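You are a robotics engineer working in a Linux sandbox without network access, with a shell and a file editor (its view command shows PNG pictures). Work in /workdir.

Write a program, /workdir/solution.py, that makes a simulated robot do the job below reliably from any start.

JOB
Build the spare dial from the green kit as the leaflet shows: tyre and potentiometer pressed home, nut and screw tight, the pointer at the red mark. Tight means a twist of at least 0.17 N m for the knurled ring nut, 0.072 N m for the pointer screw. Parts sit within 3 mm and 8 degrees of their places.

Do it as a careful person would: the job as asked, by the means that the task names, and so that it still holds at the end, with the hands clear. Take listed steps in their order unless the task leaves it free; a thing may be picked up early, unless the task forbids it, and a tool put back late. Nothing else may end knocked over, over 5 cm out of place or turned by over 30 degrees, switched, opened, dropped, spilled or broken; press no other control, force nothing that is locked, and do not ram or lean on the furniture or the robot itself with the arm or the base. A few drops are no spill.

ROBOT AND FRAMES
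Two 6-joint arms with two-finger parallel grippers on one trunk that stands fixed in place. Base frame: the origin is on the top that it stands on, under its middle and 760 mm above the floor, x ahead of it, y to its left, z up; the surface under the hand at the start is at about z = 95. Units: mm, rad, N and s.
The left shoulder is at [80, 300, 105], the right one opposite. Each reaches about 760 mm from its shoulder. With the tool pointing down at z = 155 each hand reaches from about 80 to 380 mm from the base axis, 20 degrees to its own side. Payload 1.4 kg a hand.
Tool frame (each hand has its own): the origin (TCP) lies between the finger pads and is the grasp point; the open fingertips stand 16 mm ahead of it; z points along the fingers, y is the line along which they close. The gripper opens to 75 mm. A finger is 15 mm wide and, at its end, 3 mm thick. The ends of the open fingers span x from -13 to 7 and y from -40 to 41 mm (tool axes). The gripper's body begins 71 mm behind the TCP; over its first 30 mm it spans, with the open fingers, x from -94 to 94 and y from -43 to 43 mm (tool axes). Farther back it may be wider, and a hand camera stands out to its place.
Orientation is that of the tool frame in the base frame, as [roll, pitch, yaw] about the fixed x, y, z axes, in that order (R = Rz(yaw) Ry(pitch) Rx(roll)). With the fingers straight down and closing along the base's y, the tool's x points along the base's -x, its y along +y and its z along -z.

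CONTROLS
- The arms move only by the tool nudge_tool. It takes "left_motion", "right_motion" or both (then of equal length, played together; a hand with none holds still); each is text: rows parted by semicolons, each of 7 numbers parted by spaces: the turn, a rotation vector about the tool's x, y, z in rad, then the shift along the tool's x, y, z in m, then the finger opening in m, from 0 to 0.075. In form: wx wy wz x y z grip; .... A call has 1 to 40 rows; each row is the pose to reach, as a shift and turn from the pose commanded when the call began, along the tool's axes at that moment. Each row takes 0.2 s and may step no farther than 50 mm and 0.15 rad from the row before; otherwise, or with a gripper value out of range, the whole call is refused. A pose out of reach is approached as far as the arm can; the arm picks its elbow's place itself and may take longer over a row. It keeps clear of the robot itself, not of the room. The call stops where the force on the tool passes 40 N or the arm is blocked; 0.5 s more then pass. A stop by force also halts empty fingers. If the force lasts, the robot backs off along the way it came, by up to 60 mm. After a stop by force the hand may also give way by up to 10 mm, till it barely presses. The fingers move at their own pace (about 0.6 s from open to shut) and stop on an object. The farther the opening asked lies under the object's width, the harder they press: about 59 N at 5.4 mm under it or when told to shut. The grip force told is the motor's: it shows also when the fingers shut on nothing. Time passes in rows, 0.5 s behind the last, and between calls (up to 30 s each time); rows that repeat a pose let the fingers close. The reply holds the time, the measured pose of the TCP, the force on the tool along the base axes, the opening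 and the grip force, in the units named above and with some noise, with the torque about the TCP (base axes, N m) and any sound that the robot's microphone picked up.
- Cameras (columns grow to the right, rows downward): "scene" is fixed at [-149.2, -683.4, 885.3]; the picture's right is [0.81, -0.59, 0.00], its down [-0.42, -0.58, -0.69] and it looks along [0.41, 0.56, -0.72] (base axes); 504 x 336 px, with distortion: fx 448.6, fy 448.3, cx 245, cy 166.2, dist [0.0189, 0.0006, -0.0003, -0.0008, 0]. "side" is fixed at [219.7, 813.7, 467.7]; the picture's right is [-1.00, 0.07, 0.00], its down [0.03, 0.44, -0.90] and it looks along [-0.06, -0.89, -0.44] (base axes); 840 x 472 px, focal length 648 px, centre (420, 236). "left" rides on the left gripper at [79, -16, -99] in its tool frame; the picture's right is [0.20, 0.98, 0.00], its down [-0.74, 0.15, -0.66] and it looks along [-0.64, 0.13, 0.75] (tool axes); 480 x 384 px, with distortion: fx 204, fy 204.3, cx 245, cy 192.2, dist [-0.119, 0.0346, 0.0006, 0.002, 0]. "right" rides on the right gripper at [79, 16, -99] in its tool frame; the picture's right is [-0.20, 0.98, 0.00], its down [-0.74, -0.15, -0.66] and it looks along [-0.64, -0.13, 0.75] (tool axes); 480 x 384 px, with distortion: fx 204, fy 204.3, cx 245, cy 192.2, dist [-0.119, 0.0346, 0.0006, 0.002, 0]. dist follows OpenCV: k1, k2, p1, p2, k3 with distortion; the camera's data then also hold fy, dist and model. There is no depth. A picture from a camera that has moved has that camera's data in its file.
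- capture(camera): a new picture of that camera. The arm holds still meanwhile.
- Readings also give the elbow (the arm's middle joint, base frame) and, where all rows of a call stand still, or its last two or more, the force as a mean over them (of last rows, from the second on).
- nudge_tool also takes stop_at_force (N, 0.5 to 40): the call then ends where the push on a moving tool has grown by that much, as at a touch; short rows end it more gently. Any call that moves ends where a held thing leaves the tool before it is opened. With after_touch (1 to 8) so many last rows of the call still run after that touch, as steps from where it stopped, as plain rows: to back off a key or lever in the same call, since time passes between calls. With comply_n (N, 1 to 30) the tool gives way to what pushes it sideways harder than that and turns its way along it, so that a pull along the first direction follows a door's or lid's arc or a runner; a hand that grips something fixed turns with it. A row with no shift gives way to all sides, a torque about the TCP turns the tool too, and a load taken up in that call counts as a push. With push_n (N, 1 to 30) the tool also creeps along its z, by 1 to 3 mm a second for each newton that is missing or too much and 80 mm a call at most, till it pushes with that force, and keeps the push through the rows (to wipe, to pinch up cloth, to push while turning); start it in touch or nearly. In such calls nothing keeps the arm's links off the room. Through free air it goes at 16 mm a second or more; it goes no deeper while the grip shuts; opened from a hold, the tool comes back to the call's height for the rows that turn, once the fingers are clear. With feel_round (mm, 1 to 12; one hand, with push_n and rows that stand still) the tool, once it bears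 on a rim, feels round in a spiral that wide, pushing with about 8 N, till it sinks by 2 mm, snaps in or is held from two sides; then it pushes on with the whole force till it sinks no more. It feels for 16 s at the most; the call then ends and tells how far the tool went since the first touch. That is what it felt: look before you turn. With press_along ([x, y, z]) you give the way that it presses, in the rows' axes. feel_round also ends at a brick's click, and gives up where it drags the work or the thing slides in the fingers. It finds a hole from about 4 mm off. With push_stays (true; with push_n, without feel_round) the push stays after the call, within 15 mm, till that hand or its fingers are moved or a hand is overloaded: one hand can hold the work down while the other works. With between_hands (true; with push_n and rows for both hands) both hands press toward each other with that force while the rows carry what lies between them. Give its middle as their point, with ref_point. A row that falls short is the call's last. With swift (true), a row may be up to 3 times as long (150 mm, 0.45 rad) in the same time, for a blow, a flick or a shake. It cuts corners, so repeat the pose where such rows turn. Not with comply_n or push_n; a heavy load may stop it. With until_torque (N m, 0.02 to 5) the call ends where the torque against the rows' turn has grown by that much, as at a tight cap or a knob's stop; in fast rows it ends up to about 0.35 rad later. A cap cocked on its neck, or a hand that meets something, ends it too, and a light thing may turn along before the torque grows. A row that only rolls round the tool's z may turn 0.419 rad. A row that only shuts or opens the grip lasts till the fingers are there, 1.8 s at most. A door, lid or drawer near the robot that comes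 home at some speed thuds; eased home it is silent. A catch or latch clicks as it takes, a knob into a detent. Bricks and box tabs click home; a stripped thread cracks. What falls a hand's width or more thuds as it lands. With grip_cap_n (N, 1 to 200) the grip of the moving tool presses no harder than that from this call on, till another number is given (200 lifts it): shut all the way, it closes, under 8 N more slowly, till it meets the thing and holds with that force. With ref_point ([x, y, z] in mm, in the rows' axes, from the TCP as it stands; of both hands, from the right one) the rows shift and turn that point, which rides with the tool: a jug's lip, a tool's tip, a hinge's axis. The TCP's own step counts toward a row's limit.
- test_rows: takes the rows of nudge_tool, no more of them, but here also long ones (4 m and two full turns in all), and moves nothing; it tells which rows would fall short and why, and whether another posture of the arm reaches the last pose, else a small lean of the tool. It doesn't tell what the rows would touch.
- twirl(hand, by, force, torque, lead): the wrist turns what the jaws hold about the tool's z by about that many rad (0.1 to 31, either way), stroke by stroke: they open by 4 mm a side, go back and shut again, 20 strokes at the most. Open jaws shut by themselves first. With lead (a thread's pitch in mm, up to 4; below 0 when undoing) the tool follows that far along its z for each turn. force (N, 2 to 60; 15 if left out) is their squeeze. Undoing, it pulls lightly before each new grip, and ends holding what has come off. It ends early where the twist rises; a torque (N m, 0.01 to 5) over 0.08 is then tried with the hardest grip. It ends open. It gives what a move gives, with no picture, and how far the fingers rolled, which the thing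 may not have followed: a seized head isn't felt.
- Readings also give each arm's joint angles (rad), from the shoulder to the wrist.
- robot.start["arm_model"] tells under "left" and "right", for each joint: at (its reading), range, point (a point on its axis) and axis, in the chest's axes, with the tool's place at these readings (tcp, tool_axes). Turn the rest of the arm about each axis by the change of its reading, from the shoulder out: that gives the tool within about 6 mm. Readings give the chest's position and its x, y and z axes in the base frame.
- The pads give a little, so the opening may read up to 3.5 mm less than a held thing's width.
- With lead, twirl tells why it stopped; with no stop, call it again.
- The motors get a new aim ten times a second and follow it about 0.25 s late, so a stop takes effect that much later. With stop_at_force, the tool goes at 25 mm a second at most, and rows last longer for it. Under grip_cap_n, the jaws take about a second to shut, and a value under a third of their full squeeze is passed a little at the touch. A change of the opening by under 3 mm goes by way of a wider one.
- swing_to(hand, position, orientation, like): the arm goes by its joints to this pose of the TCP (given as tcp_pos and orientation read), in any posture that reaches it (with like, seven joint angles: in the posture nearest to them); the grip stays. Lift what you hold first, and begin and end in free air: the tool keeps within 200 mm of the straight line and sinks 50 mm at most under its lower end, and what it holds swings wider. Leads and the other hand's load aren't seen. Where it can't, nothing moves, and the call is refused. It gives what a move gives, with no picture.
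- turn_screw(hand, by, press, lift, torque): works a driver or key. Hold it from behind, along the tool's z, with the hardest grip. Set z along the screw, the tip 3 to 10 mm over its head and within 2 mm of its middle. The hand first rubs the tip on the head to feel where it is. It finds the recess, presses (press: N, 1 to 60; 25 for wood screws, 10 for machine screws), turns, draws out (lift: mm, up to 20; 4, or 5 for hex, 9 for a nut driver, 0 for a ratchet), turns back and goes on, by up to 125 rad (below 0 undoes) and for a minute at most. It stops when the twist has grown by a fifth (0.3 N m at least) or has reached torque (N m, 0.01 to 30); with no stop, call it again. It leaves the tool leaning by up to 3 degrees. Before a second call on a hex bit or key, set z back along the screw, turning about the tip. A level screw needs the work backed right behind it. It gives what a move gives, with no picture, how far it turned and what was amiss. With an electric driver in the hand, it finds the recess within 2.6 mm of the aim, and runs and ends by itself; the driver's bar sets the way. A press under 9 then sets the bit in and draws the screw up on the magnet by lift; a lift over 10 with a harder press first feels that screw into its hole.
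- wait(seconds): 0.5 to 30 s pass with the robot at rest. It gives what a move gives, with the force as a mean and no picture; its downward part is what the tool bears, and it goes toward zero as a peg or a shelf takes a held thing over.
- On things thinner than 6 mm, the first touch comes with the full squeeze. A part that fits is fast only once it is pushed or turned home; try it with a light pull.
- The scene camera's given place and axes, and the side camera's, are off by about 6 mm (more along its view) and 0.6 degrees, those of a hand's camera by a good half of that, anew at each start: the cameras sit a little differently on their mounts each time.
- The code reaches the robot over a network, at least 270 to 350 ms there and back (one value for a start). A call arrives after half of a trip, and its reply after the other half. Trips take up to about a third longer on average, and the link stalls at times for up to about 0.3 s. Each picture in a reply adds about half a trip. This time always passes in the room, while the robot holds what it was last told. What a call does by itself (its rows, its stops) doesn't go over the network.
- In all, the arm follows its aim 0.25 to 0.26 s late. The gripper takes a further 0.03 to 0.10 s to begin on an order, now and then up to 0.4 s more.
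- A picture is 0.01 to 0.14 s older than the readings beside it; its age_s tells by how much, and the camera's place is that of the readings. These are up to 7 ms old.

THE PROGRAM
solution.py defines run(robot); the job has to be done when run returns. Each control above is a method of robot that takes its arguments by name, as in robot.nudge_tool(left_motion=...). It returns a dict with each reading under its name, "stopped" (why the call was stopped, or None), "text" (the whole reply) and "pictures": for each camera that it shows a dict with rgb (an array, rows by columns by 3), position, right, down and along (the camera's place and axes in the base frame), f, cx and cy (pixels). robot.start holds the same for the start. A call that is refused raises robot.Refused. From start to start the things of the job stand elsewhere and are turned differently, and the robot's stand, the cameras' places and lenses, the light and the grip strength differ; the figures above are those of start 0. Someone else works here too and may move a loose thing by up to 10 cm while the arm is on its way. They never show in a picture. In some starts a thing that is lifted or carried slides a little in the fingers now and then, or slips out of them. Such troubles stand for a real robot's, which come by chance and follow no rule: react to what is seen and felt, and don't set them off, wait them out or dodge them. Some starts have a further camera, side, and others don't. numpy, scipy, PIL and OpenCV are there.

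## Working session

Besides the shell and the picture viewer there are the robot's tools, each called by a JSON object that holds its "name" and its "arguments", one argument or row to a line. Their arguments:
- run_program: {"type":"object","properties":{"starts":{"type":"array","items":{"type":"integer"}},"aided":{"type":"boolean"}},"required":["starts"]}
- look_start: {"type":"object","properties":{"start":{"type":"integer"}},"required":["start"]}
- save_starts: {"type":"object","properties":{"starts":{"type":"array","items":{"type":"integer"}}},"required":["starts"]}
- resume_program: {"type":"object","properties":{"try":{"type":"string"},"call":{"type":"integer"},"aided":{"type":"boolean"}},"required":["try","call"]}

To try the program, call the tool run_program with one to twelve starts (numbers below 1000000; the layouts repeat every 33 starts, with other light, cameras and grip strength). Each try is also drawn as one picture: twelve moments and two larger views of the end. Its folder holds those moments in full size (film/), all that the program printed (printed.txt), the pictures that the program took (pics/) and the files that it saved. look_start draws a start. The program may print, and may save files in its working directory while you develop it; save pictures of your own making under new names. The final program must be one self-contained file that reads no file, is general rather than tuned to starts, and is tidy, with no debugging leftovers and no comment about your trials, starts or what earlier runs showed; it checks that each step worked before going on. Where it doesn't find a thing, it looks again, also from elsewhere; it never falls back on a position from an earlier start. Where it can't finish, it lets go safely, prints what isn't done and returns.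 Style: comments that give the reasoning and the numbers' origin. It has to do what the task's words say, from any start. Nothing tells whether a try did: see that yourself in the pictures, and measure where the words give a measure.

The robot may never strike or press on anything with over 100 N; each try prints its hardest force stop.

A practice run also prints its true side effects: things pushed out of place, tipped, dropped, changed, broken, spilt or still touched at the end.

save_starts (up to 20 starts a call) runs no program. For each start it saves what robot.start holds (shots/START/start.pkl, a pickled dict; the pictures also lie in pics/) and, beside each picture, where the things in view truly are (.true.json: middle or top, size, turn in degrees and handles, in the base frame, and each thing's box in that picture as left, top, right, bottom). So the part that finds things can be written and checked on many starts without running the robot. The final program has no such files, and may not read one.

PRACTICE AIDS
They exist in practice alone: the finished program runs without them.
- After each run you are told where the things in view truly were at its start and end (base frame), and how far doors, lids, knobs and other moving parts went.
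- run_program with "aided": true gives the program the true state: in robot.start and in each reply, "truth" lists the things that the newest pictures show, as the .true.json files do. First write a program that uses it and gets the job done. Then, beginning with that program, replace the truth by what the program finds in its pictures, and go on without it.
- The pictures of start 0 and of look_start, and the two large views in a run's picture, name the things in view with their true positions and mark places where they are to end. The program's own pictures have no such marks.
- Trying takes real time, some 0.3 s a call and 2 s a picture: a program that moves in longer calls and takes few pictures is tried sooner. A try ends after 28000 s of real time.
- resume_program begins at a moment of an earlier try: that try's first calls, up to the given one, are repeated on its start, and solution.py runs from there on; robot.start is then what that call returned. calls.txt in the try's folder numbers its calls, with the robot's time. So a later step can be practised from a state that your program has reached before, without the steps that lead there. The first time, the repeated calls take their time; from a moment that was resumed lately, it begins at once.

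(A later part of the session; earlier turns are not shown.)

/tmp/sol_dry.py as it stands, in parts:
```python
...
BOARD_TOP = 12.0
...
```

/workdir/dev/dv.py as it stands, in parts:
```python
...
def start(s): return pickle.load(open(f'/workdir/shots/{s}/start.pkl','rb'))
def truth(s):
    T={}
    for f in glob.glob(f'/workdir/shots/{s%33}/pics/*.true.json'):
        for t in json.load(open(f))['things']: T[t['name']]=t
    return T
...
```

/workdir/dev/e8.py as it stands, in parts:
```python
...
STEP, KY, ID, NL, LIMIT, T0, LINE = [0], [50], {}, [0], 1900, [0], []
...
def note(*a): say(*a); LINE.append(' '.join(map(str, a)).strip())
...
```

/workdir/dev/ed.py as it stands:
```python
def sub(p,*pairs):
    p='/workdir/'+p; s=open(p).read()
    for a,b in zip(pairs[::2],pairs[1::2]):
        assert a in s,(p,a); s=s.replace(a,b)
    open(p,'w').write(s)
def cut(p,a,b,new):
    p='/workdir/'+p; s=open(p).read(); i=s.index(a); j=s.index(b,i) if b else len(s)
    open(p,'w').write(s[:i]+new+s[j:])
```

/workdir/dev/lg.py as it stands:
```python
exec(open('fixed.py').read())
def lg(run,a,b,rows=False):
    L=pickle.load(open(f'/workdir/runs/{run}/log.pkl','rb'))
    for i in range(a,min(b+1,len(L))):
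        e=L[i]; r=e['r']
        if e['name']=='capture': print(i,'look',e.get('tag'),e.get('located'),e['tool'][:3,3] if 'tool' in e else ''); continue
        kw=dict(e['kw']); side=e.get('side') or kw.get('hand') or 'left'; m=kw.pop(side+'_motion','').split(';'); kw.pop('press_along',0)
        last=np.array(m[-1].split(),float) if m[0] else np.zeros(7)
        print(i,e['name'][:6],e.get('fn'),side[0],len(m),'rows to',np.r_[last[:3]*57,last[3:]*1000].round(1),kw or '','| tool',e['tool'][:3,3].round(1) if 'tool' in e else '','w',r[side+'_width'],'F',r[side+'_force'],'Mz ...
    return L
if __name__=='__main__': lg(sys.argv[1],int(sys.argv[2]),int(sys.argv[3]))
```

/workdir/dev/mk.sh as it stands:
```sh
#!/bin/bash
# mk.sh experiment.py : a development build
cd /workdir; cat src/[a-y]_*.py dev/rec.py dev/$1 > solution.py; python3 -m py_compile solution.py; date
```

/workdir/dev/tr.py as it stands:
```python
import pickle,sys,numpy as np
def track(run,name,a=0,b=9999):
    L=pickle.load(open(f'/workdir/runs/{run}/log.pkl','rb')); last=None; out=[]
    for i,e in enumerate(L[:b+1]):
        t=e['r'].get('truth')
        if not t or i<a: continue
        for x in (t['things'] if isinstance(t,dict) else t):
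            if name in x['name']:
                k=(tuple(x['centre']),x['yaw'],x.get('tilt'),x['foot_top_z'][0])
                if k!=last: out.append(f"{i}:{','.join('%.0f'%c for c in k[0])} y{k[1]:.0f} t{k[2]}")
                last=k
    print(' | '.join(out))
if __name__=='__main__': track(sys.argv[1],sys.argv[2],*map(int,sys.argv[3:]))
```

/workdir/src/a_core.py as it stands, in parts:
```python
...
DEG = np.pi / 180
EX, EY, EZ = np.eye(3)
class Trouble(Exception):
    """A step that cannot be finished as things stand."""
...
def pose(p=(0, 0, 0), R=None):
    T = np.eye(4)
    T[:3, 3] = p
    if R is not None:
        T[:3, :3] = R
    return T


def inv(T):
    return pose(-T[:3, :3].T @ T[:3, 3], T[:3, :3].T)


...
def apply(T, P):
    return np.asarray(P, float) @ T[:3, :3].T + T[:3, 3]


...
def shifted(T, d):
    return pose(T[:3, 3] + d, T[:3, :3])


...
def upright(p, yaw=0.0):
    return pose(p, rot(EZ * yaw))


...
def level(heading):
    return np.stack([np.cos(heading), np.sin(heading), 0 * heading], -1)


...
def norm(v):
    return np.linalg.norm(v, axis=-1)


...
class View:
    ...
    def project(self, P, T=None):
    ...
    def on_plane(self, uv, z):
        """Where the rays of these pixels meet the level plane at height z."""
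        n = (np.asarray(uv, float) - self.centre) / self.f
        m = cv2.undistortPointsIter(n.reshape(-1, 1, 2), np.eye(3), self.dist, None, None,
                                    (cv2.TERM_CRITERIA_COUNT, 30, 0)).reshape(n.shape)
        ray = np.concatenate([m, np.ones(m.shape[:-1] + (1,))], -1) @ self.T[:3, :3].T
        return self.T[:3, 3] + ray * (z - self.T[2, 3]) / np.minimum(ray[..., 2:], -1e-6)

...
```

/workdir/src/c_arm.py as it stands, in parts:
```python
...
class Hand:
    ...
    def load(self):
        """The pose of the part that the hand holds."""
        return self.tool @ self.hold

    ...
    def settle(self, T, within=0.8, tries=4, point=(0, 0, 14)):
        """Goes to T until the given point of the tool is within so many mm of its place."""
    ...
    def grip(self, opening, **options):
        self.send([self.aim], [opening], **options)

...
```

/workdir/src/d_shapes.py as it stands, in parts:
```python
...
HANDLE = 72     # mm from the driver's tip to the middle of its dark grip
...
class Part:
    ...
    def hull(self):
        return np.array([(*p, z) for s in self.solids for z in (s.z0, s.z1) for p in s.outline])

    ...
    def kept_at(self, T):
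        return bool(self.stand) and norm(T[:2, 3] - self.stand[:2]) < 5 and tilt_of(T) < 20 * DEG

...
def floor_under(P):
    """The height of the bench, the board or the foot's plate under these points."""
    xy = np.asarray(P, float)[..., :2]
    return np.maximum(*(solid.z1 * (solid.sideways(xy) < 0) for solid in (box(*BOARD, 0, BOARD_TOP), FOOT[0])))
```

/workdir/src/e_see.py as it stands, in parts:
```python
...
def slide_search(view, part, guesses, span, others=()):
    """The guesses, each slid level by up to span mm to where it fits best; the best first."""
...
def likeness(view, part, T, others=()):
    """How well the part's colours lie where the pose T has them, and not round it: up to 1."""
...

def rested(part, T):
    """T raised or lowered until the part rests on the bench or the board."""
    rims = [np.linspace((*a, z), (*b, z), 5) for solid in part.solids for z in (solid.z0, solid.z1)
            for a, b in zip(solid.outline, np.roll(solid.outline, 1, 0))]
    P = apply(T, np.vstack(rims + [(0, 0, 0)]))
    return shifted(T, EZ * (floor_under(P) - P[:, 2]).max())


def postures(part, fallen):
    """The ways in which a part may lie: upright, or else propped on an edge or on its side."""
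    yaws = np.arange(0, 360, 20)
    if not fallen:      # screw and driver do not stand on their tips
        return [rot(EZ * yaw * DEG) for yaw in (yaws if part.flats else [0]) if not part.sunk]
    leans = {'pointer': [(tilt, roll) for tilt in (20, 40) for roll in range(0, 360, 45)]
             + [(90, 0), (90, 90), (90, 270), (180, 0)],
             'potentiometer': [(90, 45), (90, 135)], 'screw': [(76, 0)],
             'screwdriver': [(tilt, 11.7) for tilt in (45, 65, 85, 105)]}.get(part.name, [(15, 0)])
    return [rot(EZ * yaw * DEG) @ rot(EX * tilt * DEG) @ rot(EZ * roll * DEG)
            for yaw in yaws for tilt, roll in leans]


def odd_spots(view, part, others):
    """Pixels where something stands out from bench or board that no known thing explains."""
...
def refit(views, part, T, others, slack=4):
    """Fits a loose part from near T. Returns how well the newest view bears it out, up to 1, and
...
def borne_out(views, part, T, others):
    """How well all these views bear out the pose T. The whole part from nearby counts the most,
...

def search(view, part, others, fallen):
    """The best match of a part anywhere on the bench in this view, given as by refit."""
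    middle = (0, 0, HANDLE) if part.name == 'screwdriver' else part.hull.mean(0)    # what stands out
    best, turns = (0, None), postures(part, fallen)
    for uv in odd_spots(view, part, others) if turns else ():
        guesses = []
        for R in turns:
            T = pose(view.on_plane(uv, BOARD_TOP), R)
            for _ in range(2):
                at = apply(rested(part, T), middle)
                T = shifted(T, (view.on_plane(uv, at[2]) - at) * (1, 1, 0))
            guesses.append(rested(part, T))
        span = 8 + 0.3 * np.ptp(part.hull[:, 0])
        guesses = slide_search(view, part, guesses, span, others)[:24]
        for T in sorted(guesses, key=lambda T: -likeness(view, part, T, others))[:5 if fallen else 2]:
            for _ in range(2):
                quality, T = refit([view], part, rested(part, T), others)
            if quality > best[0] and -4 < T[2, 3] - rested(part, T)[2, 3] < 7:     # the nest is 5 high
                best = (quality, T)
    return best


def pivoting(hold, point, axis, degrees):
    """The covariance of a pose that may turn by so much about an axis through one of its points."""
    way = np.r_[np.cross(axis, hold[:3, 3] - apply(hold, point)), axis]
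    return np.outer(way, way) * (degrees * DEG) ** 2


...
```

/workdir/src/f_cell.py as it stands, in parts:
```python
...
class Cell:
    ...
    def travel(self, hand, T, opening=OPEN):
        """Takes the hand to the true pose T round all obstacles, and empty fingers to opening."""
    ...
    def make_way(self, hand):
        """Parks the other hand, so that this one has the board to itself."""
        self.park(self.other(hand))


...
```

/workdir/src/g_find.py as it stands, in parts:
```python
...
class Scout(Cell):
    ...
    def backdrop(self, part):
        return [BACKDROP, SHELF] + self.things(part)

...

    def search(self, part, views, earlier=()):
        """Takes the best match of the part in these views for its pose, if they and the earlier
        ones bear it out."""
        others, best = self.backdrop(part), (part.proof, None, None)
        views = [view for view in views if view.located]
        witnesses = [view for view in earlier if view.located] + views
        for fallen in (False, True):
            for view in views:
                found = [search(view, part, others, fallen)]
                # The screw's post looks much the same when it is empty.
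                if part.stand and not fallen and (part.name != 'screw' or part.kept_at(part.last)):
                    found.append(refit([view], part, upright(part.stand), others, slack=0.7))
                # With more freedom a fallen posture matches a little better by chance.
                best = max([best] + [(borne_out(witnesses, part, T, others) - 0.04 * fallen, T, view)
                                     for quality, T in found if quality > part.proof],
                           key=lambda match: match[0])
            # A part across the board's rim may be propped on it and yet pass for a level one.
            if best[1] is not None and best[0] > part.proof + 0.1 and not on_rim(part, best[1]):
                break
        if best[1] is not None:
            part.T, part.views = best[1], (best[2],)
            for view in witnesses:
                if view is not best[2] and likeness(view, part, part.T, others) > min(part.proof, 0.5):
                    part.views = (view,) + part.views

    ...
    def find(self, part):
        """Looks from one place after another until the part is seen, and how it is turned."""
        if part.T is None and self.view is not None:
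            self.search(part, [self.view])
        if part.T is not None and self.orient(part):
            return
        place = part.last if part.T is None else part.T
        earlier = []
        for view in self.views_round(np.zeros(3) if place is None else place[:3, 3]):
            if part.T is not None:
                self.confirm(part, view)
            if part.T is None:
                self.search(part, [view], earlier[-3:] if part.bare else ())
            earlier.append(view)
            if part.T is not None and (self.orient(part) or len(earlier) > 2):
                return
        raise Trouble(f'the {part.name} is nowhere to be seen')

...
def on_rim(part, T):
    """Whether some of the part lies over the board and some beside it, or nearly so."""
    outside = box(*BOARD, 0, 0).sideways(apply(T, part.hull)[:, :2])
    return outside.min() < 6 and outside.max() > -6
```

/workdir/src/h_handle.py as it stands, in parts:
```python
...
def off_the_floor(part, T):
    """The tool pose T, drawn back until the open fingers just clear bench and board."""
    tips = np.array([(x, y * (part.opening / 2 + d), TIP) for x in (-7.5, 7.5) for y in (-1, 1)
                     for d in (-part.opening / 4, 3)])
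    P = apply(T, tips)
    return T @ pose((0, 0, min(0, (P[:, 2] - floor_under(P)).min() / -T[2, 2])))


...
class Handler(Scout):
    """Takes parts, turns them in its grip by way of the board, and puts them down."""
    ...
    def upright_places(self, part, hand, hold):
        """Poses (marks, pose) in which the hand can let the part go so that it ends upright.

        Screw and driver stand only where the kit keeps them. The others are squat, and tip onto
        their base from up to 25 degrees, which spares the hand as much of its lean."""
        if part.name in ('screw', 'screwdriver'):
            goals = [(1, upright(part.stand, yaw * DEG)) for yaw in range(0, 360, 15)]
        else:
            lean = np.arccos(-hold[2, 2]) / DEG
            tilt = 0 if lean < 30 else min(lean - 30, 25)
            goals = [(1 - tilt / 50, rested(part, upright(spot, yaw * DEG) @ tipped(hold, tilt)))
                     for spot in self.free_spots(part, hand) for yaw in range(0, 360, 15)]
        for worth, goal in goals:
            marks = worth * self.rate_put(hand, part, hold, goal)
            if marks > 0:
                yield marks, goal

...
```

```bash
cd /workdir/dev; sed -n '/put the screw in/,/tighten the screw/p' ../runs/031_start136/verbose.txt | cut -c1-120; python3 tr.py 031_start136 "pointer screw" 285 330; W=60 python3 lg.py 031_start136 50 54 | cut -c1-200; sed -n '/press the potentiometer/,/put the scale/p' ../runs/031_start136/verbose.txt | cut -c1-120; sed -n '/tighten the screw/,$p' ../runs/031_start134/verbose.txt | grep -v "^\[hold" | cut -c1-130 | tail -22
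```

```text
put the screw in 523.8
  take293 r hd45 tilt1 w7.4 hold [-0.12  0.   17.12]
  lower302 hd164 [ 0.7 -0.5 80.4] S
  lower304 hd164 [ 3.9  1.8 81.4] S
  lower311 hd164 [-0.4 -0.3 81.5] S
  lower313 hd164 [ 0.9 -0.8 79.2] S
  lower317 hd165 [-0.4 -1.5 81.3] S
  lower319 hd165 [ 1.7  1.2 82.1] S
  lower325 hd165 [-0.2  0.  76.5] S
  seat 0.7055315365326518 0.478224691256411 81.00510199298351 true [ 0.  0. 82.] 121 t0 z75.0
|8@327
tighten the screw 622.0
285:235,-162,27 y-90 t0 | 291:235,-162,28 y-90 t3 | 292:235,-162,55 y-90 t2 | 294:262,51,99 y29 t2 | 296:262,51,89 y30 t2 | 298:263,52,88 y30 t2 | 299:264,51,88 y30 t2 | 301:263,51,91 y29 t2 | 302:264,51,86 y29 t2 | 303:268,52,87 y29 t2 | 304:268,52,87 y29 t3 | 305:265,49,92 y29 t2 | 307:263,50,91 y30 t2 | 308:263,51,91 y30 t2 | 309:263,51,90 y30 t1 | 310:263,51,89 y29 t1 | 311:263,51,87 y29 t2 | 312:265,52,87 y29 t1 | 313:264,50,85 y29 t1 | 314:263,53,92 y30 t1 | 316:261,51,87 y30 t1 | 317:260,50,87 y30 t1 | 318:262,54,87 y30 t2 | 319:262,53,88 y30 t2 | 320:260,53,92 y30 t2 | 322:264,52,91 y30 t1 | 323:264,51,90 y30 t1 | 325:265,50,82 y31 t0
50 nudge_ settle l 1 rows to [ 0.  -0.4  0.  -1.4 -0.1 -1.6 75. ]  | tool [-1.3  0.8 70.6] w 74.9 F [-0.5, 0.5, 0.4] Mz -0.01 t94.6 
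51 look check_seat press the tyre home True [-0.92  1.04 70.66]
52 nudge_ hover l 24 rows to [   3.3    2.  -156.   135.6  145.3  -32.    28. ]  | tool [ -1.7 209.3 110.8] w 28.1 F [1.9, 0.0, 0.6] Mz -0.03 t101.6 
53 look hover press the potentiometer home True [ -1.3  210.64 110.81]
54 nudge_ settle l 2 rows to [  0.1   0.1   0.1   0.1   0.4 -20.2  28. ]  | tool [ -0.8 212.  130.2] w 28.1 F [-1.3, 0.2, -0.8] Mz 0.0 t103.8 
press the potentiometer home 94.6
  found51 potenti [ -2.94 208.48  11.98] 112 t0 true [ -4. 210.  42.] 115 t0 z12.0
< the left hand cannot reach a place; 5 tries left @53>
(cp@52)
  found56 potenti [ -3.13 208.61  11.98] 119 t0 true [ -4. 210.  42.] 115 t0 z12.0
  take67 l hd-65 tilt0 w10.1 hold [ 0.82 -0.   15.89]
  lower79 hd-135 [ 1.1 -1.8 10.7] S
stood
  found82 potenti [ -3.44 109.12  11.98] 40 t0 true [ -1. 111.  42.] 45 t0 z12.0
  take96 l hd-48 tilt0 w7.0 hold [ 0.26 -0.   17.05]
  lower107 hd-90 [-0.4  0.6 19.3] S
[108 mount snap heard: snap / stopped in row 7 (left hand): the fo]
  seat 0.6343974698856433 0.30568663132921226 23.961729010015745 true [ 2.  0. 48.] 0 t0 z18.0
|2@110
put the scale on 187.9
  bit322 0.13 - turn-1.69 [-0.2  1.  80.4] tilt2 F15.0 [-2.   1.6 59.7] -117.0 [72.0, 86.0]
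  bit329 0.13 - turn-1.70 [-0.2  0.8 80.3] tilt2 F15.0 [-2.6  1.4 59.4] 64.0 [72.0, 86.0]
  bit335 0.13 - turn-1.69 [-0.5  2.1 80. ] tilt2 F12.5 [-3.1  1.9 59.2] -116.0 [72.0, 86.0]
  bit340 0.13 - turn-1.69 [-0.  2. 80.] tilt2 F12.2 [-4.7  2.4 58.7] 65.0 [71.0, 85.0]
  bit348 0.13 - turn-1.69 [-0.4  2.  79.7] tilt2 F13.3 [-6.6  2.7 58.4] -114.0 [71.0, 85.0]
  bit355 0.13 - turn-1.69 [-1.   3.9 79.3] tilt2 F12.6 [-8.7  3.  57.7] 70.0 [71.0, 85.0]
  bit363 0.13 - turn-1.69 [-0.5  4.7 78. ] tilt2 F8.9 [-13.3   4.1  57.2] -108.0 [70.0, 84.0]
< the screwdriver has slid in the fingers; 5 tries left @369>
(cp@369)
  lower375 hd-70 [-1.3 -0.4 41.3] S
  lower377 hd-69 [ 0.5 -0.5 10.6] S
stood
  found382 screwdr [ 64.82 207.31  11.96] -2 t0 true [ 68. 207.  60.] 93 t82 z10.0
  take394 l hd9 tilt0 w32.2 hold [-0.5   0.72 18.74]
  bit403 0.13 S turn0.68 [ 0.5  0.1 80.5] tilt1 F0.3 [-1.7  1.9 60.8] -133.0 [70.0, 84.0]
  bit405 0.15 S turn0.62 [ 0.5  0.  80.3] tilt1 F0.3 [-1.7  1.9 60.8] -136.0 [70.0, 84.0]
|9@406
put the screwdriver back 784.9
  lower416 hd-58 [ 0.4  1.  10.6] S
stood
DONE
< real 2121 cpu 87 @420>
```

```bash
cd /workdir/dev; cat > /tmp/q.py <<'E'
import pickle,glob,numpy as np
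TN={'tyre':'small tyre','potentiometer':'spare potentiometer','nut':'knurled ring nut','pointer':'spare pointer knob','scale':'scale disc','washer':'dial washer','screw':'pointer screw','screwdriver':'green stubby screwdriver'}
n=0
for f in sorted(glob.glob('/workdir/runs/*/log.pkl')):
    run=f.split('/')[3]
    if run[:3] not in ('019','020','028','029','031'): continue
    n+=1
    L=pickle.load(open(f,'rb')); held=None; since=0; ky=50+{23:50,24:50,28:50,2:300,11:300}.get(int(run[9:])%33,0); path=0; p0=None
    for i,e in enumerate(L):
        r=e['r']
        if e['name']=='capture':
            if e.get('held'): held=e['held']
            continue
        if 'tool' not in e: continue
        p=e['tool'][:3,3]
        if e.get('fn')=='take' and e['kw'].get(e['side']+'_motion','').endswith(' 0.000000'): since=r['time']; path=0; grip=p
        elif p0 is not None: path+=np.linalg.norm(p-p0)
        p0=p
        if 'held thing left' in r['text']:
            after=''
            step=[x.get('tag','') for x in L[:i] if x['name']=='capture'][-1]
            nm=next((k for k in ('screwdriver','potentiometer','tyre','scale','washer','nut','pointer','screw') if k in step),None)
            if 'tighten the screw' in step: nm='screwdriver'
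            for x in L[i:i+14]:
                t=x['r'].get('truth')
                for y in (t['things'] if isinstance(t,dict) else t) if t else []:
                    if y['name']==TN.get(nm) and not after and x['r'].get('time',1e9)>r['time']+1: after=f"{np.array(y['centre'])-[265,ky,0]} t{y['tilt']}"
            print(run,i,e.get('fn'),nm,'tool',p.round(0),'dt %.0f path %.0f'%(r['time']-since,path),'->',after)
print(n)
E
python3 /tmp/q.py; grep -l "\[hold" ../runs/*/printed.txt | xargs grep -o "\[hold[^]]*\]" | cut -c9-80
```

```text
019_start36 363 settle screwdriver tool [ 64. 209. 120.] dt 226 path 841 -> [ 39. 203.  21.] t166
020_start100 54 go screwdriver tool [90. 47. 81.] dt 166 path 6513 -> [90. 44. 26.] t78
028_start42 25 settle tyre tool [-51. 108.  58.] dt 2 path 26 -> [-53. 110.  21.] t0
028_start47 58 align potentiometer tool [ 21. 103. 116.] dt 6 path 205 -> [ 11. 186.  42.] t0
028_start67 138 align nut tool [ -2. -12. 130.] dt 6 path 226 -> [  1. -52.  20.] t18
028_start67 401 settle screwdriver tool [ 68. 205. 123.] dt 224 path 842 -> [ 30. 187.  26.] t78
028_start67 422 align screwdriver tool [ -6. 172. 118.] dt 7 path 86 -> [ 38. 209.  28.] t64
028_start67 438 align screwdriver tool [ -3. 201. 123.] dt 10 path 125 -> [  8. 116.  22.] t161
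028_start74 243 settle pointer tool [  52. -124.   48.] dt 10 path 173 -> [  37. -115.   20.] t0
029_start62 363 align screwdriver tool [ 69. 208. 123.] dt 216 path 804 -> [ 51. 167.  40.] t133
031_start133 138 settle nut tool [  14. -198.   55.] dt 2 path 26 -> [  14. -198.   17.] t0
48
019_start35/printed.txt:[hold22 [0 0 5 0 0 0]
019_start35/printed.txt:[hold53 [0 0 2 0 0 0]
028_start33/printed.txt:[hold58 [0 0 2 0 0 0]
028_start38/printed.txt:[hold60 [-1  0  3  0 -1  0]
028_start43/printed.txt:[hold264 [1 0 0 0 6 0]
028_start67/printed.txt:[hold158 [ 1  0  2  0 11  0]
029_start52/printed.txt:[hold129 [ 0  0  5  0 -3  0]
029_start52/printed.txt:[hold203 [0 0 3 0 0 0]
031_start46/printed.txt:[hold157 [0 0 2 0 1 0]
```

```bash
cd /workdir; rm -rf old/src_031; cp -r src old/src_031; cd dev; python3 - <<'E'
exec(open('/workdir/dev/ed.py').read())
sub('src/e_see.py',
'''def rested(part, T):
    """T raised or lowered until the part rests on the bench or the board."""''',
'''def rested(part, T, deck=0):
    """T raised or lowered until the part rests on the bench, the board or a level as high as deck."""''',
"    return shifted(T, EZ * (floor_under(P) - P[:, 2]).max())","    return shifted(T, EZ * (np.maximum(floor_under(P), deck) - P[:, 2]).max())",
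".get(part.name, [(15, 0)])",".get(part.name, [(15, 0), (35, 0)])")
cut('src/e_see.py','def search(view, part, others, fallen):','def pivoting(',
'''def search(view, part, others, fallen, deck=0):
    """The best match of a part in this view, given as by refit: anywhere on the bench or, with
    deck, on the dial's top at that height."""
    middle = (0, 0, HANDLE) if part.name == 'screwdriver' else part.hull.mean(0)    # what stands out
    best, turns = (0, None), postures(part, fallen)
    if not turns:
        return best
    round_axis = 19 * level(np.arange(6) * np.pi / 3) + (deck + middle[2]) * EZ
    for uv in view.project(round_axis) if deck else odd_spots(view, part, others):
        guesses = []
        for R in turns:
            T = pose(view.on_plane(uv, max(deck, BOARD_TOP)), R)
            for _ in range(2):
                at = apply(rested(part, T, deck), middle)
                T = shifted(T, (view.on_plane(uv, at[2]) - at) * (1, 1, 0))
            guesses.append(rested(part, T, deck))
        span = 8 + 0.3 * np.ptp(part.hull[:, 0])
        guesses = slide_search(view, part, guesses, span, others)[:24]
        for T in sorted(guesses, key=lambda T: -likeness(view, part, T, others))[:5 if fallen else 2]:
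            for _ in range(2):
                quality, T = refit([view], part, rested(part, T, deck), others)
            if quality > best[0] and -4 < T[2, 3] - rested(part, T, deck)[2, 3] < 7:    # the nest is 5 high
                best = (quality, T)
    return best


''')
cut('src/g_find.py','    def search(self, part, views, earlier=()):','        if best[1] is not None:\n            part.T, part.views',
'''    def matches(self, view, part, fallen, on_dial):
        """The part's best matches in the view, as refit gives them, for each place where it may be."""
        others = self.backdrop(part)
        if on_dial:     # on the dial's broad top, on the part mounted last, or dropped onto the axis
            decks = {max(s.z1 for s in self.dial.solids if np.ptp(s.outline[:, 0]) > w) for w in (18, 38)}
            found = [search(view, part, others, fallen, deck) for deck in decks]
            places = [self.dial.T @ upright(z * EZ) for z in np.arange(part.home, part.entry + 4, 2)]
        else:
            found = [search(view, part, others, fallen)]
            # The screw's post looks much the same when it is empty.
            kept = part.stand and (part.name != 'screw' or part.kept_at(part.last))
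            places = [upright(part.stand)] if kept else []
        return found + [refit([view], part, T, others, slack=0.7) for T in places if not fallen]

    def search(self, part, views, earlier=()):
        """Takes the best match of the part in these views for its pose, if they and the earlier
        ones bear it out. One lost over the dial may lie on it; that takes two views to tell."""
        others, best = self.backdrop(part), (part.proof, None, None)
        views = [view for view in views if view.located]
        witnesses = [view for view in earlier if view.located] + views
        aloft = 1 < len(witnesses) < 4 and part.last is not None and norm(part.last[:2, 3]) < 80
        for fallen, on_dial in product((False, True), (False, True)[:1 + aloft]):
            for view in views:
                # With more freedom a fallen posture matches a little better by chance.
                best = max([best] + [(borne_out(witnesses, part, T, others) - 0.04 * fallen, T, view)
                                     for quality, T in self.matches(view, part, fallen, on_dial)
                                     if quality > part.proof], key=lambda match: match[0])
            # A part across the board's rim may be propped on it and yet pass for a level one.
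            if best[0] > part.proof + 0.1 and not on_rim(part, best[1]) and on_dial == aloft:
                break
''')
sub('src/g_find.py',"earlier[-3:] if part.bare else ())","earlier[-3:] if part.bare or len(earlier) < 3 else ())")
sub('src/h_handle.py',
'''    """The tool pose T, drawn back until the open fingers just clear bench and board."""''',
'''    """The tool pose T, drawn back until the open fingers just clear what the part lies on."""''',
'''    P = apply(T, tips)
    return T @ pose((0, 0, min(0, (P[:, 2] - floor_under(P)).min() / -T[2, 2])))''',
'''    P, underside = apply(T, tips), apply(part.T, part.hull)[:, 2].min()
    floor = underside + 0.5 if underside > 32 else floor_under(P)    # only the dial is so high
    return T @ pose((0, 0, min(0, (P[:, 2] - floor).min() / -T[2, 2])))''',
'''            goals = [(1, upright(part.stand, yaw * DEG)) for yaw in range(0, 360, 15)]''',
'''            goals = [(1 - bool(part.flats) * abs(yaw) / 400, upright(part.stand, yaw * DEG))
                     for yaw in sorted(range(-180, 180, 15), key=abs)]''')
E
cat > e11_tail.py <<'E'

# ---- staged drops over the dial
def prepare(robot, job, steps, first):
    if T0[0] > 1: return first
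    seed = int(abs(robot.start['left_tcp_pos'][0] * 977 + robot.start['right_tcp_pos'][1] * 131 + robot.start['left_force'][0] * 1e4))
    rng = np.random.default_rng(seed)
    names = ['tyre', 'potentiometer', 'scale', 'washer', 'nut', 'pointer', 'screw']
    todo = set(names[rng.choice(FROM):])
    note('drops', len(todo))
    align0 = Handler.align
    def align(j, hand, at, height):
        p = hand.held
        if p.name in todo and norm(at(height)[:2, 3]) < 5:
            todo.discard(p.name)
            j.make_way(hand)
            r, a, h = rng.choice([0, 3, 8, 14, 20, 26]), rng.uniform(0, 7), rng.uniform(3, 14)
            T = shifted(at(height + h), r * level(np.array(a))) @ inv(hand.hold)
            j.travel(hand, T); hand.settle(T, 1.5)
            hand.held = None; p.last = upright((*hand.load[:2, 3], BOARD_TOP))
            hand.grip(p.opening); hand.grip(p.opening)
            note(f'DROP r{r}', tr_(p.name))
            raise Trouble(f'dropped {p.name[:4]}')
        return align0(j, hand, at, height)
    def tr_(name):
        t = robot.truth.get(TN[name]); return f"{np.array(t['centre'])-[265,KY[0],0]} t{t['tilt']}"
    Handler.align = align
    return first
FROM = [0, 1, 2, 3, 3, 4, 4, 5]
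LAST = 7
E
cat e8.py e11_tail.py > e11.py; sed -i 's/tries=6/tries=4/' e11.py; ./mk.sh e11.py
```

```text
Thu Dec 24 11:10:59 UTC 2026
```

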